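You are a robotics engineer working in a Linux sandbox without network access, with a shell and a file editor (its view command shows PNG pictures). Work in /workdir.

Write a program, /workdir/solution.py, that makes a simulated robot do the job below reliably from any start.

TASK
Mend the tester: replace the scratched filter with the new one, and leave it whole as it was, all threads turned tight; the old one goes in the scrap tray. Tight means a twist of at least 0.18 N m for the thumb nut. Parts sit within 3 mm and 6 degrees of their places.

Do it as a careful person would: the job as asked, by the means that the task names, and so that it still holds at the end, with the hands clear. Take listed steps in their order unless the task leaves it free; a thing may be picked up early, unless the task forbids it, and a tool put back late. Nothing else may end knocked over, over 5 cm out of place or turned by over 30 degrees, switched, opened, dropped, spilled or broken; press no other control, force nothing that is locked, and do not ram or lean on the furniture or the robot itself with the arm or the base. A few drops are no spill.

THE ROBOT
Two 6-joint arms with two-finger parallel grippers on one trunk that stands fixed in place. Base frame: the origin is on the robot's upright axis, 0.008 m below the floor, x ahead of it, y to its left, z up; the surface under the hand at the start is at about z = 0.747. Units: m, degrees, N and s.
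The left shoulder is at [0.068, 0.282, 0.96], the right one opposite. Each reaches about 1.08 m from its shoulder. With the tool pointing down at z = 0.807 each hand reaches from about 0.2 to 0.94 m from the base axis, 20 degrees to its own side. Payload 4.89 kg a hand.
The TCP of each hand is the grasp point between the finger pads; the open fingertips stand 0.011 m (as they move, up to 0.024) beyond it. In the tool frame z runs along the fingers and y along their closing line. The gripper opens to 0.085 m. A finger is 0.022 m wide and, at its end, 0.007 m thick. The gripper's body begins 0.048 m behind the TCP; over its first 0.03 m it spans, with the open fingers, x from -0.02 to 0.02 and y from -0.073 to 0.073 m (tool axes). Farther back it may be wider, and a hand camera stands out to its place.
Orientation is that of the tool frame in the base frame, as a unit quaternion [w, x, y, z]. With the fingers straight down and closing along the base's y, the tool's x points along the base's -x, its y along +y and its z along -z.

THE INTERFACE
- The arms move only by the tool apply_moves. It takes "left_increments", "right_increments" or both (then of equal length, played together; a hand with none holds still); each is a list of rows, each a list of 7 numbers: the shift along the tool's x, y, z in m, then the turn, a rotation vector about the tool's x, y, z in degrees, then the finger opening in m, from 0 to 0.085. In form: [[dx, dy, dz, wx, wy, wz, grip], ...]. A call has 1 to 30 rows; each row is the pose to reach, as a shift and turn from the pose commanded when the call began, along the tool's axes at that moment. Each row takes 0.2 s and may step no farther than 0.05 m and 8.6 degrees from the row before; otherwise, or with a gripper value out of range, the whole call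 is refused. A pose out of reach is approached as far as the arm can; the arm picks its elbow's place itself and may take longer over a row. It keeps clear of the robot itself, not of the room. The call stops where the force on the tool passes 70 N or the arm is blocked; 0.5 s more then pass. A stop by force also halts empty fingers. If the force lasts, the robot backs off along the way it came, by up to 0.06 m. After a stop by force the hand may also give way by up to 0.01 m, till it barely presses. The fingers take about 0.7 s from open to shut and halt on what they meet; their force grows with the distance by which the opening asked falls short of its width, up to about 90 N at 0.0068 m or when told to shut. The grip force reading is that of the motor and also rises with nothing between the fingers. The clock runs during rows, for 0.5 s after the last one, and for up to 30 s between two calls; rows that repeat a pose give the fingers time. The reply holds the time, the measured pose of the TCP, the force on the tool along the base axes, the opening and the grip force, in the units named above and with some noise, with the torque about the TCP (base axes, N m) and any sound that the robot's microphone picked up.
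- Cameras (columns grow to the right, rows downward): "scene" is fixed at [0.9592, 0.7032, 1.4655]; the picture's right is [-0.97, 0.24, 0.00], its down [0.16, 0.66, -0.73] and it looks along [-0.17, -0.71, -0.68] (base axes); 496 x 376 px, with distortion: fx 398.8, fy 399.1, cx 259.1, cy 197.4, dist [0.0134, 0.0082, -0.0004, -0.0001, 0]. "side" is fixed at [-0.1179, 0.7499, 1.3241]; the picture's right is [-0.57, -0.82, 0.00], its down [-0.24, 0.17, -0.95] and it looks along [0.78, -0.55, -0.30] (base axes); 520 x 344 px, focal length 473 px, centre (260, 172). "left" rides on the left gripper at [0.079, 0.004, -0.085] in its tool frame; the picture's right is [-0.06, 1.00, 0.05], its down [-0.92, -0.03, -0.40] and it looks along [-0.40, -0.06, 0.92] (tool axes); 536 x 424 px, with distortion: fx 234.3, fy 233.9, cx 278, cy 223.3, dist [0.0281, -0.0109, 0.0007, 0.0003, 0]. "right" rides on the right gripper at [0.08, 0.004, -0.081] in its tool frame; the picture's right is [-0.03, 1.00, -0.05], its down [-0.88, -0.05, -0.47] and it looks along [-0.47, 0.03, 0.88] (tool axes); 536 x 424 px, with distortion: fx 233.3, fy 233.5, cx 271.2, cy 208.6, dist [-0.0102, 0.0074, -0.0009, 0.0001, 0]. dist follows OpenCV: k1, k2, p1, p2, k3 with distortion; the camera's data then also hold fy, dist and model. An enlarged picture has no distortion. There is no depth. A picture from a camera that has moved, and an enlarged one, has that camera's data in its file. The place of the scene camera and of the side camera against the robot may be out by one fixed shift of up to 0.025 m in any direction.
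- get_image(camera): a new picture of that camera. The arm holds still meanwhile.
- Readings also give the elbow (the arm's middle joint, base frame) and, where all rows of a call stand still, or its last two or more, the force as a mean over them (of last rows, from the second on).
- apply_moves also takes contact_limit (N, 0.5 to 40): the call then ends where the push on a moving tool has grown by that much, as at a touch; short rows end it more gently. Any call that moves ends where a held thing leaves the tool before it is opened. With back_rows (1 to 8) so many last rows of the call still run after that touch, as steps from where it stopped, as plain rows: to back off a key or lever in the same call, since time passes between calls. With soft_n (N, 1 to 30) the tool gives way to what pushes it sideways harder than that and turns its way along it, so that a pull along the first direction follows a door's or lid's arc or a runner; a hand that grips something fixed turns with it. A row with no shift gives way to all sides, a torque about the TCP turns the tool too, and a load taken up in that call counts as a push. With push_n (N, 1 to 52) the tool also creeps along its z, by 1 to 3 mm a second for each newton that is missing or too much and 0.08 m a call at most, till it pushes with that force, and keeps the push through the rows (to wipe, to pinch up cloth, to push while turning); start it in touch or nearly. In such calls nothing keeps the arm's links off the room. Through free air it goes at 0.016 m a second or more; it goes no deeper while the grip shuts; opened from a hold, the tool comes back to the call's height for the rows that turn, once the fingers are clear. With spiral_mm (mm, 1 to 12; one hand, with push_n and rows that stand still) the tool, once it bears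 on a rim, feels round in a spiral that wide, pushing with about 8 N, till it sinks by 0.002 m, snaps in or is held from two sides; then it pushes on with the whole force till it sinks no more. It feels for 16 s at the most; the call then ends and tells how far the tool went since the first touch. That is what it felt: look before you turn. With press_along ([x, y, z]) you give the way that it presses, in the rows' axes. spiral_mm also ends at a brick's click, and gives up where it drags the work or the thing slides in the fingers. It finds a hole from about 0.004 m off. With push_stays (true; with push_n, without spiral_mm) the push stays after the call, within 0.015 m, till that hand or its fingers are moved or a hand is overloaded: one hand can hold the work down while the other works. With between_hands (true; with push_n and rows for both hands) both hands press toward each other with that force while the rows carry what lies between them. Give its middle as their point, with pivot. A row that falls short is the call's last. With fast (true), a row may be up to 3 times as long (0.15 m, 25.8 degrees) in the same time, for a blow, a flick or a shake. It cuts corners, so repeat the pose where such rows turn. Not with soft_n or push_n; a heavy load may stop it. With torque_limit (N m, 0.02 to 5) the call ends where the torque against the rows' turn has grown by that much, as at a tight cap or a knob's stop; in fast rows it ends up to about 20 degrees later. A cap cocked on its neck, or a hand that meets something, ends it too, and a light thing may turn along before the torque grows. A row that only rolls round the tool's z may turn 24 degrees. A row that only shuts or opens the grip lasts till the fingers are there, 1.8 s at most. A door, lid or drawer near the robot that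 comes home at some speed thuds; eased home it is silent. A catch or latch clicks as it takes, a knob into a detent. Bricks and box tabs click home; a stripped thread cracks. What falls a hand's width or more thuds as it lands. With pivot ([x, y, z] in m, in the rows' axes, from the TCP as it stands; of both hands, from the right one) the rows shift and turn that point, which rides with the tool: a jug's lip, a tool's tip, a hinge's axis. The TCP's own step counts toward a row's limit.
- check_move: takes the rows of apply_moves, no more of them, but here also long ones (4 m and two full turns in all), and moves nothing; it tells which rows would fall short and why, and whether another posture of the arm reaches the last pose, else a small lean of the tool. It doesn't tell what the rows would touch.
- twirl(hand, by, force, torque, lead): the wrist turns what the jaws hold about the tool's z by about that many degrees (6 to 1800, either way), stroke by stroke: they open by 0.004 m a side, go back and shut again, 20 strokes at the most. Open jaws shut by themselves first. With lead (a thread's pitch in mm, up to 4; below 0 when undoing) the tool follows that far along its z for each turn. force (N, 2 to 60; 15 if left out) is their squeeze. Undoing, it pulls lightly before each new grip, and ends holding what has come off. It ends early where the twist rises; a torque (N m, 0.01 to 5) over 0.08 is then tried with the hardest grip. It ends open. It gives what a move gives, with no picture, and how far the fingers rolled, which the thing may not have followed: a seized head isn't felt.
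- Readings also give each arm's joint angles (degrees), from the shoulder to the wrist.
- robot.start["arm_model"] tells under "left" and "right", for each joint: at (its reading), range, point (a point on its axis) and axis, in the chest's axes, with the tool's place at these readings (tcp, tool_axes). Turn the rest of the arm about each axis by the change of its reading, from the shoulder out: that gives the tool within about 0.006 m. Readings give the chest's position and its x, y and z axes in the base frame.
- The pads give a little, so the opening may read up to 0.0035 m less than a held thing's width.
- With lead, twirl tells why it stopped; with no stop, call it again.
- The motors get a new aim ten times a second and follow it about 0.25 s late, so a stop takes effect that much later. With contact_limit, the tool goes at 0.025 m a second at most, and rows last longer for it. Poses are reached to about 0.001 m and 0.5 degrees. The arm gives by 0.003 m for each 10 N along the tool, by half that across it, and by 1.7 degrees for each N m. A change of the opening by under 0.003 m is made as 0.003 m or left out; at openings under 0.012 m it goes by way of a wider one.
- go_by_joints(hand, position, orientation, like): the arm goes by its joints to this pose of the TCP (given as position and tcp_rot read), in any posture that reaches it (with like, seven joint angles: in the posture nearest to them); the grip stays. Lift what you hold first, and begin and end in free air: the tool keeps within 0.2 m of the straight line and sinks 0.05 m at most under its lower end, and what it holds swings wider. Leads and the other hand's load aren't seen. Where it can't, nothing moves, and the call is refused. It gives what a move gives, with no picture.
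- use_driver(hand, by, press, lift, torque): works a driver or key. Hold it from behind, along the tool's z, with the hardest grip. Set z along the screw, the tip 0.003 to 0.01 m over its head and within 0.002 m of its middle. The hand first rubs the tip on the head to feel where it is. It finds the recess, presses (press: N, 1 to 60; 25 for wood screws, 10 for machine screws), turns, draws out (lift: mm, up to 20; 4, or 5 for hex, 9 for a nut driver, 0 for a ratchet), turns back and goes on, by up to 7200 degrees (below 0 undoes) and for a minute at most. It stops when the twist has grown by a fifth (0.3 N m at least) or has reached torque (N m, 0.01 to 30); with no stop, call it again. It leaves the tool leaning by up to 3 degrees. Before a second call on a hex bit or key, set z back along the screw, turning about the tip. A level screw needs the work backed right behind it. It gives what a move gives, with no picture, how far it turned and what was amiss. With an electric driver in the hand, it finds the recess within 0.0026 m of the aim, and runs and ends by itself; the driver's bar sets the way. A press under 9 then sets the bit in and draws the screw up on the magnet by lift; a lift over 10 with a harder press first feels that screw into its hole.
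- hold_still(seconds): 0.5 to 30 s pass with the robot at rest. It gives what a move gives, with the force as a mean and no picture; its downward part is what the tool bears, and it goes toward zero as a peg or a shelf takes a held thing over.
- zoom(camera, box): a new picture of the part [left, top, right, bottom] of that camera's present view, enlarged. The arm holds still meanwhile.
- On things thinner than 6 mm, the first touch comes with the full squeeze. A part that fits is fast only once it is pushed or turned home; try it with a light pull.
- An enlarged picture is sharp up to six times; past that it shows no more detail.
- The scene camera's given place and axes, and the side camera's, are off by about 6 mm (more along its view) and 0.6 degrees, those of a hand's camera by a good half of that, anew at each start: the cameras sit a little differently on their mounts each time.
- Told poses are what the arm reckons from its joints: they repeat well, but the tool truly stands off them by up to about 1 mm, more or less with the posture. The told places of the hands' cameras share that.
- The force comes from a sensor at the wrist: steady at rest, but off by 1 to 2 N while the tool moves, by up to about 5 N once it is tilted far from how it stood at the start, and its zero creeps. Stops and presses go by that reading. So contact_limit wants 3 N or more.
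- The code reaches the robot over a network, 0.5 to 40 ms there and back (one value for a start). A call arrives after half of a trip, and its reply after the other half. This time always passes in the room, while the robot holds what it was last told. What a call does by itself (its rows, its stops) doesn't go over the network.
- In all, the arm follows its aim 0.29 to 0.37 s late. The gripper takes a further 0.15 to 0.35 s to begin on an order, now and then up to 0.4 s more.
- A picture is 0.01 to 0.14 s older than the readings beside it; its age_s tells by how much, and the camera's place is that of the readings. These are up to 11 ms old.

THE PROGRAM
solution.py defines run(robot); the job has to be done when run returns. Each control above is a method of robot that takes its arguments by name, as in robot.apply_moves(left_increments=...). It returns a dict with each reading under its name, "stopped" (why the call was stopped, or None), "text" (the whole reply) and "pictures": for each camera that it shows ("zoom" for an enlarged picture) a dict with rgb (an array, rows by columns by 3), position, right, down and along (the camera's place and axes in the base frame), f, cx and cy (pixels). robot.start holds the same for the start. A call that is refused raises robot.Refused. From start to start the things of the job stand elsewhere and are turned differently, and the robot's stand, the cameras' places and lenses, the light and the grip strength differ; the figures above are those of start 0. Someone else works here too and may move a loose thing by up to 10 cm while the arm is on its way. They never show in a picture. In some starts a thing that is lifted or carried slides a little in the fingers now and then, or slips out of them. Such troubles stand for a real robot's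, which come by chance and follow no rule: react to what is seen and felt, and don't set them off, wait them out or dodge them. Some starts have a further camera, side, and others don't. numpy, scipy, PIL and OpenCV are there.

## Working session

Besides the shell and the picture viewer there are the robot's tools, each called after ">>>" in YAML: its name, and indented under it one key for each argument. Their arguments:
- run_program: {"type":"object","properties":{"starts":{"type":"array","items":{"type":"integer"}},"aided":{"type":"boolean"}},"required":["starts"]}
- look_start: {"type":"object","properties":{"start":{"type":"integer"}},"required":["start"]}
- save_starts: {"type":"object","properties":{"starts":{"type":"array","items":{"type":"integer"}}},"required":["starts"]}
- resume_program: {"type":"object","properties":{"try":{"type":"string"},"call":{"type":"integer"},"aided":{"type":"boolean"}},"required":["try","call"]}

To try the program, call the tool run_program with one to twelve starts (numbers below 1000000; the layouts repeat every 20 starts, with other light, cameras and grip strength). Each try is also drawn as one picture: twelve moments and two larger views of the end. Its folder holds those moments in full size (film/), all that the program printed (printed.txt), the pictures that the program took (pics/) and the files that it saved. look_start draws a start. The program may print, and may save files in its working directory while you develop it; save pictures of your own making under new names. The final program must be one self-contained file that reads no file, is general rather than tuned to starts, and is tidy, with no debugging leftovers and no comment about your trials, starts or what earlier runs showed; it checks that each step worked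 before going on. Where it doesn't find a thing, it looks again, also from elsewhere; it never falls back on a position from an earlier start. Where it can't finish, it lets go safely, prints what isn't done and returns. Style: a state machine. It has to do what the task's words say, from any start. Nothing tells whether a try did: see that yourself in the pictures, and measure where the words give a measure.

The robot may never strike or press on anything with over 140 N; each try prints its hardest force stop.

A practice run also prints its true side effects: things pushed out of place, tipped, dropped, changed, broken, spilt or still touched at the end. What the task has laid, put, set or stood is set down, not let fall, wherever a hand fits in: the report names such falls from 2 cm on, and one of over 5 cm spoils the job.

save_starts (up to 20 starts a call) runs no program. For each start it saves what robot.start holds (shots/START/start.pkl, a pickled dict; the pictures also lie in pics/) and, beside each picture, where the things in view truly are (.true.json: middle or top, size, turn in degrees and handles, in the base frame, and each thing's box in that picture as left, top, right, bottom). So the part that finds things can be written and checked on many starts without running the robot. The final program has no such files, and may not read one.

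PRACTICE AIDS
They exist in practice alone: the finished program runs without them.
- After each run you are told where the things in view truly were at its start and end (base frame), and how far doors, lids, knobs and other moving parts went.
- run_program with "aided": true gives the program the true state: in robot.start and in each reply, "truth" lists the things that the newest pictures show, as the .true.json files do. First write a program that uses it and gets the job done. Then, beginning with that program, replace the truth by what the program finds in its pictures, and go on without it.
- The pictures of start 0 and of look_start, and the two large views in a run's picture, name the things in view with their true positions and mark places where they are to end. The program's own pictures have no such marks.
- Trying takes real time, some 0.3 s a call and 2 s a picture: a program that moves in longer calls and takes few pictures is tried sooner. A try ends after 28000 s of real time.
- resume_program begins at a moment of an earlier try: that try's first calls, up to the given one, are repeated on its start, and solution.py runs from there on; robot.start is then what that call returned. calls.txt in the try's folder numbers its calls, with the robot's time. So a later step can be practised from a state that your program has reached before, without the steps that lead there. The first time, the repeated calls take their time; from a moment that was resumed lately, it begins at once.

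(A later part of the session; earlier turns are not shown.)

```bash
cd /workdir; for d in runs/030_*; do echo "== $d"; grep "^seat\|^guess\|^TROUBLE" $d/log.txt | head -12 | cut -c1-170; done
```

```text
== runs/030_start130
seat 0.54 0.76 0.25
guess [ 0.732 -0.276  0.754] 0.34 [ 0.737 -0.281  0.754] 0 0.81 0.89 1.0 [([0.736, -0.282, 0.755], 127.0, 0)]
== runs/030_start161
seat 0.48 0.93 0.28
guess [ 1.004 -0.15   0.757] 0.56 [ 1.004 -0.149  0.757] 1 0.8 0.9 1.0 [([1.004, -0.15, 0.758], -32.0, 0)]
== runs/030_start162
guess [ 0.697 -0.236  0.784] 0.28 [ 0.697 -0.235  0.785] 82 0.33 0.68 1.0 [([0.818, -0.251, 0.758], 127.0, 0)]
guess [ 0.819 -0.251  0.756] 0.28 [ 0.819 -0.251  0.757] 0 0.45 0.99 1.0 [([0.818, -0.251, 0.758], 127.0, 0)]
guess [ 0.693 -0.229  0.762] 0.31 [ 0.694 -0.247  0.785] 84 0.33 0.75 1.0 [([0.818, -0.251, 0.758], 127.0, 0)]
TROUBLE the new filter was not found
guess [ 0.819 -0.251  0.756] 0.28 [ 0.818 -0.251  0.757] 0 0.47 0.99 1.0 [([0.818, -0.251, 0.758], 127.0, 0)]
TROUBLE the new filter was not found
guess [ 0.694 -0.247  0.787] 0.26 [ 0.694 -0.254  0.794] 84 0.27 0.66 1.0 [([0.818, -0.251, 0.758], 127.0, 0)]
guess [ 0.801 -0.24   0.778] 0.3 [ 0.819 -0.251  0.757] 0 0.43 0.99 1.0 [([0.818, -0.251, 0.758], 127.0, 0)]
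guess [ 0.819 -0.251  0.756] 0.27 [ 0.819 -0.251  0.757] 0 0.44 0.99 1.0 [([0.818, -0.251, 0.758], 127.0, 0)]
guess [ 0.819 -0.251  0.753] 0.26 [ 0.819 -0.251  0.757] 0 0.44 0.99 1.0 [([0.818, -0.251, 0.758], 127.0, 0)]
TROUBLE the new filter was not found
== runs/030_start163
seat 0.44 0.81 0.28
guess [ 0.694 -0.382  0.759] 0.68 [ 0.694 -0.381  0.758] 0 0.79 0.88 1.0 [([0.694, -0.381, 0.759], -72.0, 0)]
== runs/030_start164
guess [ 0.693 -0.063  0.748] 0.79 [ 0.693 -0.063  0.748] 0 0.83 0.8 1.0 [([0.694, -0.062, 0.749], -136.0, 0)]
guess [ 0.748 -0.193  0.755] 0.65 [ 0.748 -0.196  0.752] 0 0.82 0.93 1.0 [([0.749, -0.195, 0.754], -101.0, 0)]
== runs/030_start166
guess [ 0.735 -0.258  0.764] 0.82 [ 0.735 -0.258  0.765] 0 0.88 0.84 1.0 [([0.735, -0.257, 0.765], -41.0, 0)]
guess [ 0.662 -0.396  0.768] 0.66 [ 0.662 -0.393  0.769] 1 0.84 0.86 1.0 [([0.662, -0.393, 0.77], 123.0, 0)]
== runs/030_start168
seat 0.43 0.86 0.29
guess [ 0.7   -0.228  0.769] 0.57 [ 0.699 -0.229  0.769] 1 0.8 0.92 1.0 [([0.699, -0.229, 0.77], -17.0, 0)]
== runs/030_start169
seat 0.44 0.85 0.27
guess [ 0.919 -0.171  0.768] 0.42 [ 0.915 -0.168  0.772] 2 0.81 0.88 1.0 [([0.918, -0.169, 0.77], -17.0, 0)]
== runs/030_start172
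seat 0.51 0.87 0.26
guess [ 0.689 -0.334  0.759] 0.45 [ 0.688 -0.332  0.761] 0 0.83 0.88 1.0 [([0.688, -0.332, 0.763], -23.0, 0)]
== runs/030_start173
seat 0.5 0.89 0.26
guess [ 0.734 -0.016  0.763] 0.44 [ 0.73  -0.011  0.768] 0 0.78 0.89 1.0 [([0.729, -0.011, 0.769], -51.0, 0)]
== runs/030_start175
guess [0.796 0.027 0.746] 0.81 [0.796 0.027 0.746] 0 0.84 1.0 1.0 [([0.796, 0.027, 0.747], 54.0, 0)]
guess [ 0.797 -0.216  0.753] 0.35 [ 0.798 -0.217  0.751] 1 0.0 0.9 1.0 [([0.798, -0.217, 0.752], -100.0, 0)]
guess [ 0.794 -0.224  0.755] 0.45 [ 0.798 -0.217  0.752] 0 0.0 0.9 1.0 [([0.798, -0.217, 0.752], -100.0, 0)]
TROUBLE the scrap tray was not found
guess [ 0.778 -0.21   0.754] 0.33 [ 0.798 -0.217  0.751] 1 0.0 0.88 1.0 [([0.798, -0.217, 0.752], -100.0, 0)]
guess [ 0.797 -0.218  0.753] 0.29 [ 0.797 -0.217  0.752] 0 0.06 0.91 1.0 [([0.798, -0.217, 0.752], -100.0, 0)]
TROUBLE the scrap tray was not found
guess [ 0.778 -0.211  0.753] 0.36 [ 0.798 -0.217  0.751] 1 0.0 0.89 1.0 [([0.798, -0.217, 0.752], -100.0, 0)]
guess [ 0.797 -0.218  0.753] 0.26 [ 0.797 -0.217  0.752] 1 0.02 0.9 1.0 [([0.798, -0.217, 0.752], -100.0, 0)]
TROUBLE the scrap tray was not found
== runs/030_start180
seat 0.53 0.85 0.2
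guess [ 0.914 -0.183  0.76 ] 0.28 [ 0.907 -0.176  0.77 ] 3 0.82 0.89 1.0 [([0.909, -0.178, 0.768], -83.0, 0)]
```

```bash
cd /workdir && sed -n '/def found_on_seat/,/def approach/p' src/g_job.py
```

```text
    def found_on_seat(self, part):
        """Whether a part that was last known near its seat is on it."""
        bench, last = self.bench, part.pose
        if part not in bench.parts or norm((last.p - bench.seat(part).p)[:2]) > 0.06:
            return False
        seated = part.at(bench.seat(part))
        views = self.look_round(seated.middle, seated, seated.at(seated.pose.raised(0.01)))
        part.pose, part.mounted = seated.pose, True
        match = bench.settle(part, views, 0.0)
        note("seat", round(match.edges, 2), round(match.paint, 2), round(match.seen, 2))
        part.pose, part.mounted = match.body.pose if match.good else last, match.good
        return part.mounted

    def found_near(self, thing, centre, radius):
        """Look round a place for a thing, and then closely at whatever looks like it."""
        bench, tried = self.bench, []
        area = Body("area", Shape([Solid("", 0, 60, radius / MM)]), level([*centre[:2], bench.floor]))
        for guess in bench.guesses(thing, self.look_round(centre, area), centre, radius):
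            body = guess.body
            if guess.score > 0.25 and len(tried) < 4 and all(norm(body.middle - middle) > 0.02 for middle in tried):
                tried.append(body.middle)
                views = self.look_round(body.middle, *(body.at(body.pose.moved(shift)) for shift in disc(0.025, 0.025)))
                match = bench.guesses(body, views, body.middle, 0.02)[0]
                note("guess", body.middle.round(3), round(guess.score, 2), match.body.middle.round(3), round(match.body.pose.tilt), round(match.edges, 2), round(match.paint, 2), round(match.seen, 2), REC.things(thing.name))
                if match.good and match.edges > 0.5:
                    thing.pose = match.body.plain_pose()
                    return True
        return False

    def step_has_worked(self):
        bench, part, goal = self.bench, self.part, self.goal
        if goal is Goal.STAND:
            return not bench.has_crept() or self.attempts > 2
        return self.delivered and part.mounted == (goal is Goal.SEAT) and bench.in_tray(part) == (goal is Goal.TRAY)

    # -------------------------------------------- states

    def survey(self):
        """Find the board, the tester, the new filter and the tray, and choose the working hand."""
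        board = find_board([hand.look() if self.attempts else hand.first_view for hand in self.hands]).body.pose
        views = {}
        for hand in self.hands:
            aside = (0.17 + 0.04 * (self.attempts % 2)) * hand.sign * np.sign(board.R[1, 0]) * board.R[:, 0]
            spot = board.p + aside + [-0.05 - 0.04 * (self.attempts % 3), 0, 0.3]
            hand.move(hand.within_reach(Pose(spot, FINGERS_DOWN), 0.02), rest=2)
            views[hand] = hand.look()
        both = list(views.values())
        board = find_board(both)
        bench = self.bench = Bench(board.body)
        self.planner = Planner(bench)
        if board.edges < 0.33 or not bench.seek_tester(both, 0.36, size=1.0):
            raise Trouble("the tester was not found")
        work = [bench.seat(nut).p + 0.05 * UP for nut in bench.nuts] + [bench.board.place([np.mean(RAILS), 0, 50])]
        self.hands.sort(key=lambda hand: -min(hand.slack(Pose(point, FINGERS_DOWN)) for point in work))
        self.hands[1].move(self.hands[1].home)
        self.calibrate(size=1.0)
        self.touch_eyepiece()
        views[self.hand].camera = views[self.hand].told @ self.hand.mount
        board = replace(bench.board, pose=bench.board.pose.at_height(bench.floor), scale=bench.base.scale)
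        bench.board = refine(board, both, bench.things(), [0.01, 0.01, 0, 0, 0, 2], 6 * MM).body
        for thing in (bench.tray, bench.new):
            bench.seek(thing, both, bench.board.pose.p, 0.4)
        self.steps = [*((part, Goal.BENCH) for part in bench.stack), (bench.old, Goal.TRAY),
                      *((part, Goal.SEAT) for part in [bench.new, *reversed(bench.stack)]), (bench.bridge, Goal.STAND)]
        bench.stand, self.attempts = bench.base.pose, 0
        return State.CHOOSE

    def choose(self):
        """Tick off the step if it has worked, and go on to what is due."""
        bench = self.bench
        while self.steps and not bench.lost and self.step_has_worked():
            self.steps.pop(0)
            self.planner.failed.clear()
            self.attempts, self.delivered = 0, False
            bench.lost, bench.hidden = bench.hidden, []
        if self.steps and bench.lost:
            return State.SEARCH
        self.delivered = False
        return State.APPROACH if self.steps else State.WITHDRAW

    def search(self):
        """Find a lost thing: where it was last known, then farther round, then all over the board and before it."""
        bench, thing = self.bench, self.bench.lost[0]
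        before = thing.middle
        self.rise(bench.stud_top + 0.01)
        if thing is bench.base:
            bench.seek_tester(self.look_round(thing.middle), 0.15)
            views = self.look_round(thing.middle, *bench.tester())
            bench.fit_tester(views, 3 * MM)
            found = bench.tester_match(views) > 0.45
        else:
            places = [(thing.middle, 0.1), (thing.middle, 0.21)]
            places += [(bench.board.place([x, 0, 0]) - bench.away * out, 0.21) for out in (0.03, 0.25) for x in (180, -180)]
            found = self.found_on_seat(thing) or any(self.found_near(thing, *place) for place in places)
        if found:
            if thing in bench.parts and norm(thing.pose.p - bench.seat(thing).p) < 2.5 * MM:
                thing.mounted = True
            if norm(thing.middle - before) < 6 * MM:
                bench.sure.append(thing)
        elif thing in bench.parts and thing is not self.part and not self.part.mounted:
            bench.hidden.append(thing)
        else:
            self.attempts += PATIENCE // 3
            raise Trouble(f"the {thing.name} was not found")
        bench.lost.remove(thing)
        return State.CARRY if self.hand.load else State.CHOOSE

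    def approach(self):
```

```bash
cd /workdir && wc -l src/*.py && cat src/g_job.py
```

```text
  242 src/a_arm.py
  305 src/b_shapes.py
  284 src/c_vision.py
  127 src/d_hand.py
  254 src/e_bench.py
  177 src/f_plan.py
  583 src/g_job.py
 1972 total


# ---------------------------------------------------------------- the job

THREAD, PITCH = 8 * MM, 1.25 * MM   # how far a nut runs on its stud, in all and in one turn
TIGHT, TIGHT_ENOUGH = 0.255, 0.22   # N m
PATIENCE = 30                       # attempts and setbacks at one step


class State(Enum):
    SURVEY = auto()
    CHOOSE = auto()
    SEARCH = auto()
    APPROACH = auto()
    SHOVE = auto()
    GRASP = auto()
    UNSCREW = auto()
    PRY = auto()
    LIFT = auto()
    CARRY = auto()
    SET_DOWN = auto()
    INSERT = auto()
    START_THREAD = auto()
    SCREW = auto()
    TIGHTEN = auto()
    STRAIGHTEN = auto()
    RELEASE = auto()
    VERIFY = auto()
    RECOVER = auto()
    GIVE_UP = auto()
    WITHDRAW = auto()
    END = auto()


class Job:
    """The state machine; each state has a method of its name, which returns the next state."""

    def __init__(self, robot):
        link = Link(robot)
        self.hands = [Hand(link, side) for side in ("left", "right")]     # the working one first
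        self.bench = self.planner = self.plan = None
        self.steps = []           # the parts still to be moved, each with its goal
        self.delivered = False    # whether the part of the first step was let go at its goal
        self.attempts = 0

    @property
    def hand(self):
        return self.hands[0]

    @property
    def part(self):
        return self.steps[0][0] if self.steps else None

    @property
    def goal(self):
        return self.steps[0][1]

    def run(self, state=State.SURVEY):
        while state is not State.END:
            note("STATE", state.name, self.part and self.part.name, self)
            try:
                state = getattr(self, state.name.lower())()
            except Trouble as trouble:
                print(f"{state.name.lower()}: {trouble}")
                note("TROUBLE", trouble)
                state = State.END if state in (State.GIVE_UP, State.WITHDRAW) else State.RECOVER
            self.attempts += state in (State.APPROACH, State.SEARCH, State.RECOVER)
            if self.attempts > PATIENCE:
                state, self.attempts = State.GIVE_UP, 0

    # -------------------------------------------- moving and looking

    def travel(self, goal, tolerance=5 * MM):
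        hand = self.hand
        for corner in self.planner.route(hand, goal):
            stopped = hand.move(corner, step=0.025 if hand.load else 0.035, rest=2 * (corner is goal))
            if stopped:
                raise Trouble(f"stopped on the way: {stopped}")
        if norm(hand.pose.p - goal.p) > 3 * MM:
            hand.move(goal, rest=2)
        if norm(hand.pose.p - goal.p) > tolerance:
            raise Trouble("the arm fell short")

    def hover(self, pose, z):
        """Go over the pose, with the fingertips or the load's foot at the level z."""
        self.travel(self.hand.within_reach(self.hand.above(pose, z), 1 * MM))

    def clear(self, pose):
        """Go straight to where the empty hand, over this pose, is just clear of the part."""
        top = self.bench.stud_top if self.part.mounted else self.part.top
        self.hand.move(self.hand.within_reach(self.hand.above(pose, top + 6 * MM), 0.0), step=0.015)

    def rise(self, z):
        """Go straight up till the hand and its load are above the level z."""
        hand = self.hand
        goal = hand.above(hand.aim, z)
        if goal.p[2] > hand.aim.p[2] and hand.move(hand.within_reach(goal, 0.0), step=5 * MM, contact_limit=7.0):
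            raise Trouble("the hand was stopped on its way up")

    def go_aside(self):
        """Bring a loose load over a free place, on a way high enough for a hold that is not well known."""
        hand, part, bench = self.hand, self.hand.load, self.bench
        hand.feel()
        if part and hand.grips(part) and not part.mounted:
            hand.load_has_slid()
            self.rise(bench.stud_top + 0.03)
            place = self.planner.onward(replace(self.plan, goal=Goal.BENCH)).place
            self.hover(place, bench.stud_top + 0.03)
            self.hover(place, bench.floor + 0.045)

    def let_go(self):
        """Set down by feel whatever is held, right where the hand is, and get clear."""
        hand, part, bench = self.hand, self.hand.load, self.bench
        if part and hand.grips(part):
            ground = bench.seat(part).p[2] if part.mounted else bench.table.top - 0.015
            hand.move(hand.pose.raised(ground - part.at(hand.pose @ hand.hold).bottom), 1.5 * MM, contact_limit=TOUCH)
        if part and not (hand.grips(part) and part.mounted):
            part.pose = hand.pose @ hand.hold
            bench.lose(part)
        hand.load = None
        hand.grip(max(hand.width, self.part.width) + 2 * GAP)
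        self.rise(bench.stud_top + 0.01)

    def look_round(self, point, *bodies):
        views = []
        for pose in self.planner.vantages(self.hand, point):
            self.travel(pose, np.inf)
            views.append(self.hand.look(*bodies))
        return views

    def calibrate(self, size=0.0):
        """Learn how the camera sits on the hand, from views all round the tester."""
        hand, bench = self.hand, self.bench
        views = self.look_round(bench.base.pose.p, *bench.tester())
        mount = bench.fit_tester(views, 6 * MM, size, camera=1.0)
        for view in views:
            view.camera = view.camera @ mount
        note("calibrated", hand.side, (mount.p * 1e3).round(1), turn_vector(mount.R).round(2), bench.tester_match(views), bench.base.scale)
        if bench.tester_match(views) < 0.45:
            raise Trouble("the tester is not where it seemed to be")
        hand.mount, hand.calibrated = hand.mount @ mount, True

    def touch_eyepiece(self):
        """Feel how high the tester truly stands, which the camera alone cannot tell."""
        hand, bench = self.hand, self.bench
        direction = hand.arm_bearing(hand.pose)[0]
        rim = bench.bridge.place(UP * BRIDGE.height) - EYEPIECE_RIM * bench.bridge.mm * heading(direction)
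        contact = Pose(rim + UP * fingertip(0.0), hand_axes(direction))
        hand.grip(0.0)
        self.travel(contact.raised(0.022))
        if not hand.lower(contact.raised(-0.022)):
            raise Trouble("the eyepiece was not felt")
        error = UP * (hand.pose.p - contact.p)[2]
        note("touch", error)
        bench.set_tester(bench.base.pose.moved(error), bench.base.scale)
        hand.mount = hand.mount @ Pose(error @ (hand.pose @ hand.bracket).R)
        hand.move(contact.raised(0.04))

    def check_tester(self):
        """Measure the tester's place from where the hand is; it is lost if it is not seen there."""
        bench = self.bench
        if bench.base not in bench.sure:
            views = [self.hand.look(*bench.tester())]
            note("tester", bench.base.pose.p * 1e3, round(bench.base.pose.yaw, 2))
            bench.fit_tester(views, 2.5 * MM)
            note("tester", bench.base.pose.p * 1e3, round(bench.base.pose.yaw, 2), round(bench.tester_match(views), 2))
            if bench.tester_match(views) < 0.4:
                bench.lose(bench.base)

    def check(self, thing):
        """Measure a thing's place from where the hand is; it is lost if it is not seen there."""
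        bench = self.bench
        if thing not in bench.sure and not bench.lost:
            match = bench.settle(thing, [self.hand.look(thing)], 3 * MM)
            note("check", thing.name, ((match.body.pose.p - thing.pose.p) * 1e3).round(2), round(match.edges, 2), round(match.paint, 2), round(match.seen, 2))
            if match.good:
                thing.pose = match.body.pose
            else:
                bench.lose(thing)

    def thread_left(self, look=False):
        """How far the held nut is above its seat."""
        hand, nut = self.hand, self.part
        if look:
            match = self.bench.settle(nut, [hand.look(nut)], 0.0)
            note("nut", ((match.body.pose.p - nut.pose.p) * 1e3).round(2), round(match.edges, 2))
            if match.good:
                hand.hold = hand.pose.inverse() @ nut.pose.at_height(match.body.pose.p[2])
        note("left", round(((hand.pose @ hand.hold).p[2] - self.bench.seat(nut).p[2]) * 1e3, 2))
        return (hand.pose @ hand.hold).p[2] - self.bench.seat(nut).p[2]

    def found_on_seat(self, part):
        """Whether a part that was last known near its seat is on it."""
        bench, last = self.bench, part.pose
        if part not in bench.parts or norm((last.p - bench.seat(part).p)[:2]) > 0.06:
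            return False
        seated = part.at(bench.seat(part))
        views = self.look_round(seated.middle, seated, seated.at(seated.pose.raised(0.01)))
        part.pose, part.mounted = seated.pose, True
        match = bench.settle(part, views, 0.0)
        note("seat", round(match.edges, 2), round(match.paint, 2), round(match.seen, 2))
        part.pose, part.mounted = match.body.pose if match.good else last, match.good
        return part.mounted

    def found_near(self, thing, centre, radius):
        """Look round a place for a thing, and then closely at whatever looks like it."""
        bench, tried = self.bench, []
        area = Body("area", Shape([Solid("", 0, 60, radius / MM)]), level([*centre[:2], bench.floor]))
        for guess in bench.guesses(thing, self.look_round(centre, area), centre, radius):
            body = guess.body
            if guess.score > 0.25 and len(tried) < 4 and all(norm(body.middle - middle) > 0.02 for middle in tried):
                tried.append(body.middle)
                views = self.look_round(body.middle, *(body.at(body.pose.moved(shift)) for shift in disc(0.025, 0.025)))
                match = bench.guesses(body, views, body.middle, 0.02)[0]
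                note("guess", body.middle.round(3), round(guess.score, 2), match.body.middle.round(3), round(match.body.pose.tilt), round(match.edges, 2), round(match.paint, 2), round(match.seen, 2), REC.things(thing.name))
                if match.good and match.edges > 0.5:
                    thing.pose = match.body.plain_pose()
                    return True
        return False

    def step_has_worked(self):
        bench, part, goal = self.bench, self.part, self.goal
        if goal is Goal.STAND:
            return not bench.has_crept() or self.attempts > 2
        return self.delivered and part.mounted == (goal is Goal.SEAT) and bench.in_tray(part) == (goal is Goal.TRAY)

    # -------------------------------------------- states

    def survey(self):
        """Find the board, the tester, the new filter and the tray, and choose the working hand."""
        board = find_board([hand.look() if self.attempts else hand.first_view for hand in self.hands]).body.pose
        views = {}
        for hand in self.hands:
            aside = (0.17 + 0.04 * (self.attempts % 2)) * hand.sign * np.sign(board.R[1, 0]) * board.R[:, 0]
            spot = board.p + aside + [-0.05 - 0.04 * (self.attempts % 3), 0, 0.3]
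            hand.move(hand.within_reach(Pose(spot, FINGERS_DOWN), 0.02), rest=2)
            views[hand] = hand.look()
        both = list(views.values())
        board = find_board(both)
        bench = self.bench = Bench(board.body)
        self.planner = Planner(bench)
        if board.edges < 0.33 or not bench.seek_tester(both, 0.36, size=1.0):
            raise Trouble("the tester was not found")
        work = [bench.seat(nut).p + 0.05 * UP for nut in bench.nuts] + [bench.board.place([np.mean(RAILS), 0, 50])]
        self.hands.sort(key=lambda hand: -min(hand.slack(Pose(point, FINGERS_DOWN)) for point in work))
        self.hands[1].move(self.hands[1].home)
        self.calibrate(size=1.0)
        self.touch_eyepiece()
        views[self.hand].camera = views[self.hand].told @ self.hand.mount
        board = replace(bench.board, pose=bench.board.pose.at_height(bench.floor), scale=bench.base.scale)
        bench.board = refine(board, both, bench.things(), [0.01, 0.01, 0, 0, 0, 2], 6 * MM).body
        for thing in (bench.tray, bench.new):
            bench.seek(thing, both, bench.board.pose.p, 0.4)
        self.steps = [*((part, Goal.BENCH) for part in bench.stack), (bench.old, Goal.TRAY),
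                      *((part, Goal.SEAT) for part in [bench.new, *reversed(bench.stack)]), (bench.bridge, Goal.STAND)]
        bench.stand, self.attempts = bench.base.pose, 0
        return State.CHOOSE

    def choose(self):
        """Tick off the step if it has worked, and go on to what is due."""
        bench = self.bench
        while self.steps and not bench.lost and self.step_has_worked():
            self.steps.pop(0)
            self.planner.failed.clear()
            self.attempts, self.delivered = 0, False
            bench.lost, bench.hidden = bench.hidden, []
        if self.steps and bench.lost:
            return State.SEARCH
        self.delivered = False
        return State.APPROACH if self.steps else State.WITHDRAW

    def search(self):
        """Find a lost thing: where it was last known, then farther round, then all over the board and before it."""
        bench, thing = self.bench, self.bench.lost[0]
        before = thing.middle
        self.rise(bench.stud_top + 0.01)
        if thing is bench.base:
            bench.seek_tester(self.look_round(thing.middle), 0.15)
            views = self.look_round(thing.middle, *bench.tester())
            bench.fit_tester(views, 3 * MM)
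            found = bench.tester_match(views) > 0.45
        else:
            places = [(thing.middle, 0.1), (thing.middle, 0.21)]
            places += [(bench.board.place([x, 0, 0]) - bench.away * out, 0.21) for out in (0.03, 0.25) for x in (180, -180)]
            found = self.found_on_seat(thing) or any(self.found_near(thing, *place) for place in places)
        if found:
            if thing in bench.parts and norm(thing.pose.p - bench.seat(thing).p) < 2.5 * MM:
                thing.mounted = True
            if norm(thing.middle - before) < 6 * MM:
                bench.sure.append(thing)
        elif thing in bench.parts and thing is not self.part and not self.part.mounted:
            bench.hidden.append(thing)
        else:
            self.attempts += PATIENCE // 3
            raise Trouble(f"the {thing.name} was not found")
        bench.lost.remove(thing)
        return State.CARRY if self.hand.load else State.CHOOSE

    def approach(self):
        """Plan the transfer, go over the part and measure where it is."""
        bench, part, planned = self.bench, self.part, replace(self.part)
        plan = self.plan = self.planner.plan(self.hands, part, self.goal)
        if not plan and self.goal is Goal.TRAY and bench.in_tray(part):     # it has slipped into a corner of the tray
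            self.delivered = True
            return State.CHOOSE
        if not plan:
            return State.SHOVE
        note("plan", plan.hand.side, plan.goal.name, plan.hold.p * 1e3, plan.hand.posture(plan.pick), plan.hand.posture(plan.place), plan.target.p)
        if plan.hand is not self.hand:
            self.travel(self.hand.home)
            self.hands.reverse()
        if not self.hand.calibrated:
            self.calibrate()
        if self.hand.width > part.width + 3 * GAP:
            self.hand.unclasp(part)
        self.hover(plan.pick, bench.stud_top + 0.025 if part.mounted else part.top + 0.035)
        bench.track(self.hand.look(), part)
        if part.mounted:
            self.check_tester()
        self.check(part)
        shift, angle = part.offset(planned)
        if bench.lost or shift > 6 * MM or angle > 5:
            return State.CHOOSE
        plan.pick = part.pose @ planned.pose.inverse() @ plan.pick
        return State.GRASP

    def shove(self):
        """Push a part that no hand can take toward the open, with shut fingers; then look for it and its neighbours."""
        hand, part, bench = self.hand, self.part, self.bench
        hand.grip(0.0)
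        start, end = next(self.planner.strokes(hand, part), (None, None))
        if start and not part.mounted:
            self.planner.failed.append(start)
            self.hover(start, part.top + 0.02)
            if not hand.lower(start, step=3 * MM):
                hand.lower(end, step=3 * MM)
                hand.move(hand.pose.moved(3 * MM * unit(start.p - end.p)))
        for thing in [part, *bench.loose()]:
            if thing is part or (gaps(part, [thing]).min() < 0.01 and not bench.in_tray(thing)):
                bench.lose(thing)
        return State.SEARCH

    def grasp(self):
        hand, part, plan, bench = self.hand, self.part, self.plan, self.bench
        bench.sure.clear()
        self.planner.failed.append(plan.pick)
        hand.unclasp(part)
        self.clear(plan.pick)
        hand.lower(plan.pick, step=5 * MM)
        if norm(hand.pose.p - plan.pick.p) > 2.5 * MM:
            raise Trouble(f"the fingers met something on the way to the {part.name}")
        hand.unloaded = hand.feel()[2]
        hand.clasp(part, LIGHT if part.shape is NUT else FIRM)
        self.planner.failed.pop()
        hand.load, hand.hold = part, plan.hold
        if self.goal is Goal.STAND:
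            return State.STRAIGHTEN
        if part.mounted and part.shape is NUT:
            return State.SCREW if self.goal is Goal.SEAT else State.UNSCREW
        return State.PRY if part.mounted and part in (bench.old, bench.new) else State.LIFT

    def unscrew(self):
        """Ease the nut while pressing the tester down, then turn it past the thread's end and try it with a light pull."""
        hand, nut = self.hand, self.part
        hand.clasp(nut, HARD)
        hand.push(4 * MM)
        hand.roll(max(hand.sweep(-1), -30.0), step=3.0)
        hand.push(-4 * MM)
        for _ in range(16):
            hand.regrip(hand.sweep(1), LIGHT)
            hand.roll(hand.sweep(-1), PITCH)
            if self.thread_left() > THREAD + PITCH and self.thread_left(look=True) > THREAD - 2 * MM and not hand.held_back():
                return State.LIFT
        raise Trouble("the thumb nut does not come off")

    def pry(self):
        """Free the filter; where it sits tight, lever it out so that the base stays down."""
        hand, pick = self.hand, self.hand.aim
        if not hand.held_back():
            return State.LIFT
        hand.clasp(self.part, HARD)
        for degrees in (11, 15, -15):
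            heel = np.array([-np.sign(degrees) * FINGER_HALF_WIDTH, 0, fingertip(self.part.width)])
            levered = pick @ Pose(heel, turn([0, degrees, 0])) @ Pose(-heel)
            hand.move(levered.raised(-1 * MM), step=0.5 * MM, rest=2)
            hand.move(hand.aim.at_height(hand.pose.p[2]))
            note(REC.things(self.part.name), REC.things("tester base"))
            if not hand.held_back():
                hand.move(hand.aim.raised(4 * MM))
                hand.move(pick.raised(0.012), step=2 * MM)
                return State.LIFT
        hand.move(pick, step=0.5 * MM)
        raise Trouble(f"the {self.part.name} does not come out")

    def lift(self):
        hand, part = self.hand, self.part
        height = self.planner.headroom(hand.pose @ hand.hold, part.mounted)
        stopped = hand.move(hand.aim.raised(height), step=5 * MM, contact_limit=6.0)
        if stopped or not hand.grips(part) or (part.mounted and hand.burden() > 3.8):
            raise Trouble(f"the {part.name} did not come free")
        part.mounted = False
        return State.CARRY

    def carry(self):
        """Bring the part over its place, and see that neither the place nor the hold has changed on the way."""
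        hand, part, bench = self.hand, self.part, self.bench
        for _ in range(4):
            if bench.lost:
                return State.SEARCH
            plan = self.plan = self.planner.onward(self.plan)
            threading = plan.goal is Goal.SEAT and part.shape is NUT
            if threading:
                plan.place = Pose(plan.place.p, hand_axes(hand.arm_bearing(plan.place)[0] + Arm.ROLL_LIMIT - 3))
            self.hover(plan.place, bench.stud_top + 0.012 if plan.goal is Goal.SEAT else part.at(plan.target).bottom + 0.035)
            bench.track(hand.look(), part)
            slid = hand.load_has_slid()
            if slid and threading:
                plan.goal = Goal.BENCH
            if not slid and not bench.lost:
                return State.INSERT if plan.goal is Goal.SEAT else State.SET_DOWN
        raise Trouble(f"the {part.name} keeps sliding")

    def set_down(self):
        hand, place = self.hand, self.plan.place
        hand.move(place.raised(0.03), step=0.015)
        if hand.lower(place.raised(8 * MM), step=5 * MM) or not hand.lower(place.raised(-0.015)):
            self.planner.failed.append(place)
            raise Trouble(f"the {self.part.name} cannot be set down there")
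        note("down", (hand.pose.p - place.p) * 1e3)
        return State.RELEASE

    def insert(self):
        """Lower the part onto the studs or into the pocket; where it catches, wiggle it."""
        hand, part, plan, bench = self.hand, self.part, self.plan, self.bench
        if not part.shape.round:     # a plate hides the tester
            across = bench.base.pose.R[:, 1]
            self.travel(hand.pose.moved(-0.075 * across * np.sign(across @ hand.pose.p)))
        self.check_tester()
        if bench.lost:
            return State.SEARCH
        place, plan.target = bench.seat(part) @ plan.target.inverse() @ plan.place, bench.seat(part)
        plan.place = place.moved(plan.target.p - (place @ hand.hold).p)
        tips = plan.place.p[2] + bench.stud_top - plan.target.p[2]     # the hand's level when the part meets the studs
        home = tips - 1.5 * MM if part.shape is NUT else plan.place.p[2] + (2.2 if part is bench.new else 9) * MM
        stages = [(tips - 0.015, 1 * MM), (plan.place.p[2] + 7 * MM, 5 * MM), (plan.place.p[2] - 5 * MM, 1 * MM)]
        aim, reaches = plan.place.at_height(tips + 4 * MM), [1.0, 1.4, 1.8, 2.4, 3.0]
        while True:
            hand.move(aim, step=0.015, rest=1)
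            hand.sink(aim, stages)
            note("down", (hand.pose.p - plan.place.p) * 1e3, (hand.pose.p[2] - tips) * 1e3)
            if hand.pose.p[2] < home:
                break
            if not reaches:
                raise Trouble(f"the {part.name} does not go into its place")
            hand.wiggle(reaches.pop(0) * MM)
            aim = Pose(hand.pose.p, aim.R)
        part.mounted = True
        if part is bench.new:
            hand.push(6 * MM)
            hand.push(-6 * MM)
        return State.START_THREAD if part.shape is NUT else State.RELEASE

    def start_thread(self):
        """Turn the nut on the stud's end till the thread holds it against a light pull."""
        hand = self.hand
        for stroke in range(4):
            hand.push((0.7 if stroke < 2 else 1.8) * MM)
            met = hand.roll(hand.sweep(1), PITCH, torque_limit=0.1)
            hand.regrip(hand.sweep(-1), LIGHT)
            if (met or stroke) and hand.held_back():
                return State.SCREW
        if self.thread_left(look=True) < THREAD - 2.5 * MM:
            return State.SCREW
        self.plan.goal = Goal.BENCH
        return State.UNSCREW

    def screw(self):
        """Run the nut down, slowly for the last turns, till it meets the bridge."""
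        hand = self.hand
        left = self.thread_left(look=True)
        for _ in range(24):
            free = (left - 2.2 * MM) / PITCH * 360
            degrees, step = (free, 23.5) if free > 40 else (150.0, 5.0)
            met = hand.roll(min(hand.sweep(1), degrees), PITCH, step, torque_limit=0.1)
            left = self.thread_left(look=bool(met))
            if met and left < 2.5 * MM:
                return State.TIGHTEN
            if left < -3.5 * MM:
                break
            if met or hand.sweep(1) < 20:
                hand.regrip(hand.sweep(-1), LIGHT)
        raise Trouble("the thumb nut does not run down")

    def tighten(self):
        """Twist the nut home by small steps, pressing the tester down so that it does not turn along."""
        hand, readings, strained = self.hand, [0.0] * 7, 0
        hand.unclasp(self.part)
        hand.roll(min(hand.sweep(1) - 120.0, 0.0) // 30 * 30)
        zero, height = hand.torque, hand.pose.p[2]
        hand.clasp(self.part, HARD)
        hand.push(6 * MM)
        for _ in range(60):
            hand.roll(1.5)
            readings.append(hand.torque - zero)
            twist, earlier = np.median(readings[-5:]), np.median(readings[-8:-3])     # single readings jump
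            strained += twist > 0.08
            sunk = height - hand.pose.p[2]     # pads that slip round the nut also slip down it
            if twist > TIGHT or strained > 28 or sunk > 2 * MM:
                break
            if 0.14 < twist <= earlier and sunk < 0.8 * MM and hand.aim.p[2] > height - 11 * MM:
                hand.push(1.5 * MM)
        note("twist", round(twist, 2), round(sunk * 1e3, 1), round((height - hand.aim.p[2]) * 1e3, 1), REC.things("thumb nut"), REC.things("tester base"))
        hand.push(hand.aim.p[2] - hand.pose.p[2])
        if twist < TIGHT_ENOUGH:
            raise Trouble("the thumb nut is not tight yet")
        return State.RELEASE

    def straighten(self):
        """Take the tester's weight by its bridge and slide it back to where it stood."""
        hand, bench, pick = self.hand, self.bench, self.hand.aim
        base = pick.inverse() @ bench.base.pose
        hand.clasp(self.part, HARD)
        hand.move(pick.raised(3.5 * MM), rest=1)
        hand.move((bench.stand @ base.inverse()).raised(3.5 * MM), step=1.5 * MM, rest=2, contact_limit=8.0)
        hand.move(hand.aim.at_height(pick.p[2]), step=1.5 * MM, rest=1)
        moved = hand.pose @ base
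        bench.set_tester(level(moved.at_height(bench.floor).p, moved.yaw), bench.base.scale)
        self.plan.target = self.part.pose
        return State.RELEASE

    def release(self):
        hand, part, plan = self.hand, self.part, self.plan
        if not hand.grips(part):
            raise Trouble(f"the {part.name} slipped out")
        part.pose = plan.target.moved((part.at(hand.pose @ hand.hold).middle - part.at(plan.target).middle) * [1, 1, 0])
        hand.unclasp(part)
        hand.load = None
        self.delivered = plan.goal is self.goal and plan.target.tilt < 1
        self.bench.sure.clear()
        self.clear(hand.aim)
        return State.VERIFY

    def verify(self):
        """Look whether the part has stayed where it was put."""
        hand, part = self.hand, self.part
        hand.move(hand.within_reach(hand.aim.raised(0.025), 1 * MM), step=0.015, rest=2)
        if self.plan.goal is Goal.TRAY:
            self.check(self.bench.tray)
        if part.mounted:
            self.check_tester()
        self.check(part)
        return State.CHOOSE

    def recover(self):
        """After a setback: set down whatever is still held, so as to take it anew."""
        hand = self.hand
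        if not self.steps:
            hand.move(hand.within_reach(hand.pose.at_height(hand.home.p[2])))
            return State.SURVEY
        self.bench.sure.clear()
        self.go_aside()
        self.let_go()
        return State.CHOOSE

    def give_up(self):
        """Say what is not done, and set down whatever is still held."""
        for part, goal in self.steps:
            print(f"Not done: the {part.name} was not {goal.value}.")
        if not self.steps:
            print("Not done: the tester was not found, and nothing was changed.")
            return State.END
        with suppress(Trouble):
            self.go_aside()
        self.let_go()
        return State.WITHDRAW

    def withdraw(self):
        self.travel(self.hand.home)
        return State.END


def run(robot):
    Job(robot).run()
```

```bash
cd /workdir && cat src/e_bench.py
```

```text
# ---------------------------------------------------------------- the bench

@dataclass(eq=False)
class Part(Body):
    """A part of the tester; its measures are in mm."""
    seat: tuple = ()       # its place on the base
    tips: tuple = ()       # heights over its foot at which the fingertips may take it, the best first
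    mounted: bool = True

    @property
    def width(self):
        solid = self.shape.solids[0]
        return 2 * (solid.b or solid.a) * self.mm

    @property
    def asides(self):
        """How far from its middle it may be taken, the best first."""
        return (0,) if self.shape.round else (0, 0.025, -0.025, 0.05, -0.05)

    def holds(self, pitch, aside):
        """Its poses in the tool's frame, for a hand that leans by so many degrees about the closing line.

        A leaning pad takes a round part near its lowest corner. At a steep pitch the fingertips stay
        off the ground both when the part stands and when it lies.
        """
        steep, (across, up, _) = abs(pitch) > 30, np.abs(heading(pitch)) * FINGER_HALF_WIDTH
        if self.shape.round:
            past = min(max(across - 4.5 * MM, 4.5 * MM), self.width / 2 - 2 * MM - across) if steep else across - 4.5 * MM
            aside = np.sign(pitch) * past
        for tips, roll in product(sorted(self.tips) if steep else self.tips, (0,) if self.shape.round else (0, 180)):
            R = hand_axes(roll) @ turn([0, pitch, 0])
            height = tips * self.mm + up if abs(pitch) < 90 else (self.shape.height - tips) * self.mm - up
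            tip = UP * height + aside * hand_axes(roll)[:, 0]
            yield Pose(tip - R[:, 2] * fingertip(self.width), R).inverse()


class Bench:
    """Where everything is, as far as the robot knows."""

    def __init__(self, board):
        def pair(name, shape, z, tips):
            return [Part(name, shape, Pose(), seat=(x, 0, z), tips=tips) for x in (-STUD, STUD)]

        self.board = board
        self.base = Body("tester base", BASE, board.pose)
        self.tray = Body("scrap tray", TRAY, board.pose)
        self.nuts = pair("thumb nut", NUT, NUT_SEAT, (4.0, 1.8))
        self.tubes = pair("spacer tube", TUBE, TUBE_SEAT, (21.0, 36.0))
        self.bridge = Part("eyepiece bridge", BRIDGE, Pose(), seat=(0, 0, BRIDGE_SEAT), tips=(-5.0, 1.5, 3.5))
        self.stage = Part("stage plate", STAGE, Pose(), seat=(0, 0, STAGE_SEAT), tips=(-5.0, 1.5, 3.5))
        self.old = Part("scratched filter", OLD_FILTER, Pose(), seat=(0, 0, POCKET_FLOOR), tips=(4.6, 7.0))
        self.new = Part("new filter", NEW_FILTER, board.pose, seat=self.old.seat, tips=(6.0, 7.0), mounted=False)
        self.stack = [*self.nuts, self.bridge, *self.tubes, self.stage]     # in the order in which they come off
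        self.parts = [*self.stack, self.old, self.new]
        self.lost = [self.new, self.tray]
        self.hidden = []           # lost things that were not found, perhaps because the present part lies on them
        self.sure = []             # things just seen from all round, which a single picture cannot put in doubt
        self.stand = board.pose    # where the tester stood before the work
        self.set_tester(board.pose, board.scale)

    @property
    def floor(self):
        return self.base.pose.p[2]

    @property
    def stud_top(self):
        return self.floor + STUD_TOP * self.base.mm

    @property
    def table(self):
        return replace(self.board, name="table", shape=TABLE)

    @property
    def fittings(self):
        """The rails and pegs on the board."""
        return replace(self.board, shape=Shape(BOARD.solids[1:]))

    @property
    def leaflet(self):
        """The leaflet, wherever it may lean behind the board."""
        foot = self.board.place(-UP * BOARD_THICKNESS) + self.away * (MAT_WIDTH + 8) * self.board.mm
        return Body("leaflet", LEAFLET, level(foot, bearing(self.away) - 90) @ Pose(R=turn([-30, 0, 0])))

    @property
    def away(self):
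        """The direction across the board, away from the robot."""
        across = self.board.pose.R[:, 1]
        return across * np.sign(across @ self.board.pose.p)

    def tester(self):
        return [self.base] + [part for part in self.parts if part.mounted]

    def loose(self):
        return [thing for thing in [self.tray, *self.parts] if thing not in self.tester() + self.lost + self.hidden]

    def things(self, *but):
        return [thing for thing in self.tester() + self.loose() if thing not in but]

    def obstacles(self, *but):
        return [*self.things(*but), self.board, self.table, self.leaflet]

    def seat(self, part):
        return self.base.pose @ Pose(np.array(part.seat) * self.base.mm)

    def in_tray(self, part):
        return part is not self.tray and np.abs(self.tray.local(part.middle)).max() < 24

    def lose(self, thing):
        if thing in self.parts:
            thing.mounted = False
        if thing not in self.lost:
            self.lost.append(thing)

    # -------------------------------------------- the tester as a whole

    def set_tester(self, pose, scale):
        """Set the tester's pose and the kit's size, with the mounted parts right on their seats."""
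        self.base.pose = pose
        for thing in [self.base, *self.parts]:
            thing.scale = scale
        for part in self.tester()[1:]:
            part.pose = self.seat(part)

    def has_crept(self):
        """Whether the work has shifted the tester; a long way is someone else's doing."""
        studs = np.array([part.seat for part in self.nuts]) * self.base.mm
        return 2.5 * MM < np.linalg.norm(self.base.pose(studs) - self.stand(studs), axis=1).max() < 0.045

    def fit_tester(self, views, capture, size=0.0, camera=0.0):
        """Fit the tester's place to the views and, as far as asked, its level and size and the camera's mount."""
        bodies, origin = self.tester(), self.base.pose.p

        def build(x):
            R, growth = turn(UP * x[3]), 1 + x[4]
            return ([replace(body, pose=Pose(origin + x[:3] + R @ (body.pose.p - origin) * growth, R @ body.pose.R),
                             scale=body.scale * growth) for body in bodies], Pose(x[5:8], turn(x[8:])))

        spread = np.r_[2 * capture, 2 * capture, size * 15 * MM, 3.0, size * 0.03, camera * np.repeat([4 * MM, 0.4], 3)]
        moved, mount = build(fit(build, spread, views, self.things(*bodies), capture))
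        for body, fitted in zip(bodies, moved):
            body.pose, body.scale = fitted.pose, fitted.scale
        return mount

    def tester_match(self, views):
        """How well the tester, as it is thought to stand, fits the views."""
        matches = [judge(body, views, self.things(body)) for body in self.tester() if not body.shape.round]
        return sum(match.edges * match.seen for match in matches) / max(sum(match.seen for match in matches), 0.2)

    def seek_tester(self, views, radius, size=0.0):
        """Look for the tester on the board, within a radius of where it is thought to be."""
        start, scale, found = self.base.pose, self.base.scale, []
        shifts = disc(radius, 7 * MM)
        shifts = shifts[np.abs((start.p + shifts - self.board.pose.p) @ self.away) < 0.14]
        for _, motion in rate(self.tester(), views, shifts, np.arange(-90, 90, 5), 5 * MM):
            self.set_tester(motion @ start, scale)
            self.fit_tester(views, 6 * MM, size)
            found.append((self.tester_match(views), self.base.pose, self.base.scale))
        score, pose, scale = max(found + [(0.22, start, scale)], key=lambda entry: entry[0])
        note("seek_tester", [(round(f[0], 2), f[1].p.round(3)) for f in found])
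        self.set_tester(pose, scale)
        return pose is not start

    # -------------------------------------------- single things

    def settle(self, thing, views, capture):
        """The best fit of a thing near where it is thought to be, as far as its seat or the ground lets it move."""
        others = [other for other in self.things() if other.pose is not thing.pose]
        if thing not in self.tester():
            spin = 0 if thing.shape.round and thing.pose.tilt < 1 else 5.0
            return refine(thing, views, others, [2 * capture, 2 * capture, 0, 0, 0, spin], capture)
        if thing.shape is not NUT:
            return refine(thing, views, others, [0.4 * MM, 0.4 * MM, 0, 0, 0, 0 if thing.shape.round else 0.5])
        starts = [thing.at(self.seat(thing).raised(height * MM)) for height in (0, 3, 6, 9)]
        return max((refine(start, views, others, [0.2 * MM, 0.2 * MM, 3 * MM, 0, 0, 0]) for start in starts),
                   key=lambda match: match.edges)

    def seek(self, thing, views, centre, radius):
        """Look for a lost thing that stands upright on the mat, within a radius."""
        others, matches = self.things(), []
        body = thing.at(level([*centre[:2], self.floor], thing.pose.yaw))
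        for _, motion in rate([body], views, disc(radius, 1.3 * thing.shape.slop), thing.shape.yaws, thing.shape.slop, 6):
            match = self.settle(body.at(motion @ body.pose), views, 1.5 * thing.shape.slop)
            on_mat = self.board.distance(match.body.pose.p) < 1 * MM
            note("seek", thing.name, match.body.pose.p.round(3), round(match.edges, 2), round(match.paint, 2), round(match.seen, 2))
            if match.good and on_mat and min(other.distance(match.body.middle) for other in others) > 6 * MM:
                matches.append(match)
        if matches:
            thing.pose = max(matches, key=lambda match: match.score).body.pose
            self.lost.remove(thing)

    def track(self, view, but):
        """Check the loose things that the view should show; those that have gone are lost."""
        for thing in self.loose():
            if thing is but or thing in self.sure or self.in_tray(thing) or view.pixels_per_metre(thing.middle) < 600:
                continue
            match = self.settle(thing, [view], 2 * MM)
            note("track", thing.name, ((match.body.pose.p - thing.pose.p) * 1e3).round(1), round(match.edges, 2), round(match.paint, 2), round(match.seen, 2))
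            fewest = 0.12 if thing.shape is TUBE else 0.3 if match.paint > 0.4 else 0.55
            if match.seen > 0.6 and match.edges < fewest:
                self.lose(thing)
            elif match.seen > 0.5 and match.good and view.pixels_per_metre(thing.middle) > 1100:
                thing.pose = match.body.pose

    def grounds(self, thing, spots):
        """The spots, each at every level at which the thing could lie there."""
        spots = spots[(spots - self.board.pose.p) @ self.away < (MAT_WIDTH + 10) * self.board.mm]
        bodies, found = [self.table, self.board, *self.things()], []
        for body in bodies:
            for solid in body.shape.solids:
                if body.pose.tilt < 10 and (solid.b or solid.a) > 4:
                    over = solid.beside(body.local(spots)) < thing.shape.solids[0].a
                    found.append(lifted(spots[over, :2], body.place([solid.x, solid.y, solid.z1])[2]))
        found = np.vstack(found)
        return found[np.all([body.distance(found + 4 * MM * UP) > 0 for body in bodies], axis=0)]

    def guesses(self, thing, views, centre, radius):
        """Where and how a lost thing may lie within a radius, fitted to the views; the best first."""
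        shape, tile, rated = thing.shape, 0.09, []
        views = [view.without([self.board, *self.things()]) for view in views]
        stances = [(thing.pose.yaw, 0), *TOPPLED.get(shape, ())]
        for spot in disc(radius, tile) + [*centre[:2], self.floor]:
            shifts = self.grounds(thing, spot + disc(min(0.72 * tile, radius), 1.3 * shape.slop)) - spot
            for body in (thing.resting(spot, *stance) for stance in stances if len(shifts)):
                rated += [(score, body.at(motion @ body.pose))
                          for score, motion in rate([body], views, shifts, shape.yaws, shape.slop, 2, 48)]
        picked = [thing]
        for _, body in sorted(rated, key=lambda entry: -entry[0]):
            if len(picked) < 20 and sum(norm(body.middle - other.middle) < 0.02 for other in picked) < 5:
                picked.append(body)
        spread = np.repeat([3 * shape.slop, 8.0], 3)
        matches = [refine(body, views, self.things(), spread, 1.5 * shape.slop) for body in picked]
        for match in matches:     # a thing at rest neither floats nor sinks in
            match.edges *= ramp(abs(gaps(match.body, self.obstacles()).min()), 10 * MM, 2.5 * MM)
        return sorted(matches, key=lambda match: -match.score)


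def find_board(views):
    """The green work board: first its long sides, then, by its ends and rails, where along them and which way round it lies."""
    def fitted(body):
        def build(x):
            return [replace(body, pose=level(body.pose.p + x[:3], body.pose.yaw + x[3]), scale=body.scale + x[4])], Pose()

        return judge(build(fit(build, [0.02, 0.02, 6 * MM, 3.0, 0.03], views, [], 0.016))[0][0], views, [])

    mat = Body("work board", MAT, level([0.75, 0.0, 0.752]), 0.96)
    matches = []
    for _, motion in rate([mat], views, disc(0.45, 0.02), np.arange(-180, 0, 4), 0.014, keep=2):
        board = replace(fitted(mat.at(motion @ mat.pose)).body, shape=BOARD)
        slides = np.outer(np.arange(-0.3, 0.3, 0.008), board.pose.R[:, 0])
        matches += [fitted(board.at(slide @ board.pose)) for _, slide in rate([board], views, slides, [0, 180], 0.008, count=400)]
    note("boards", [(m.body.pose.p.round(3), round(m.body.pose.yaw), round(m.edges, 2), round(m.paint, 2)) for m in matches])
    return max(matches, key=lambda match: match.score, default=Match(mat))
```

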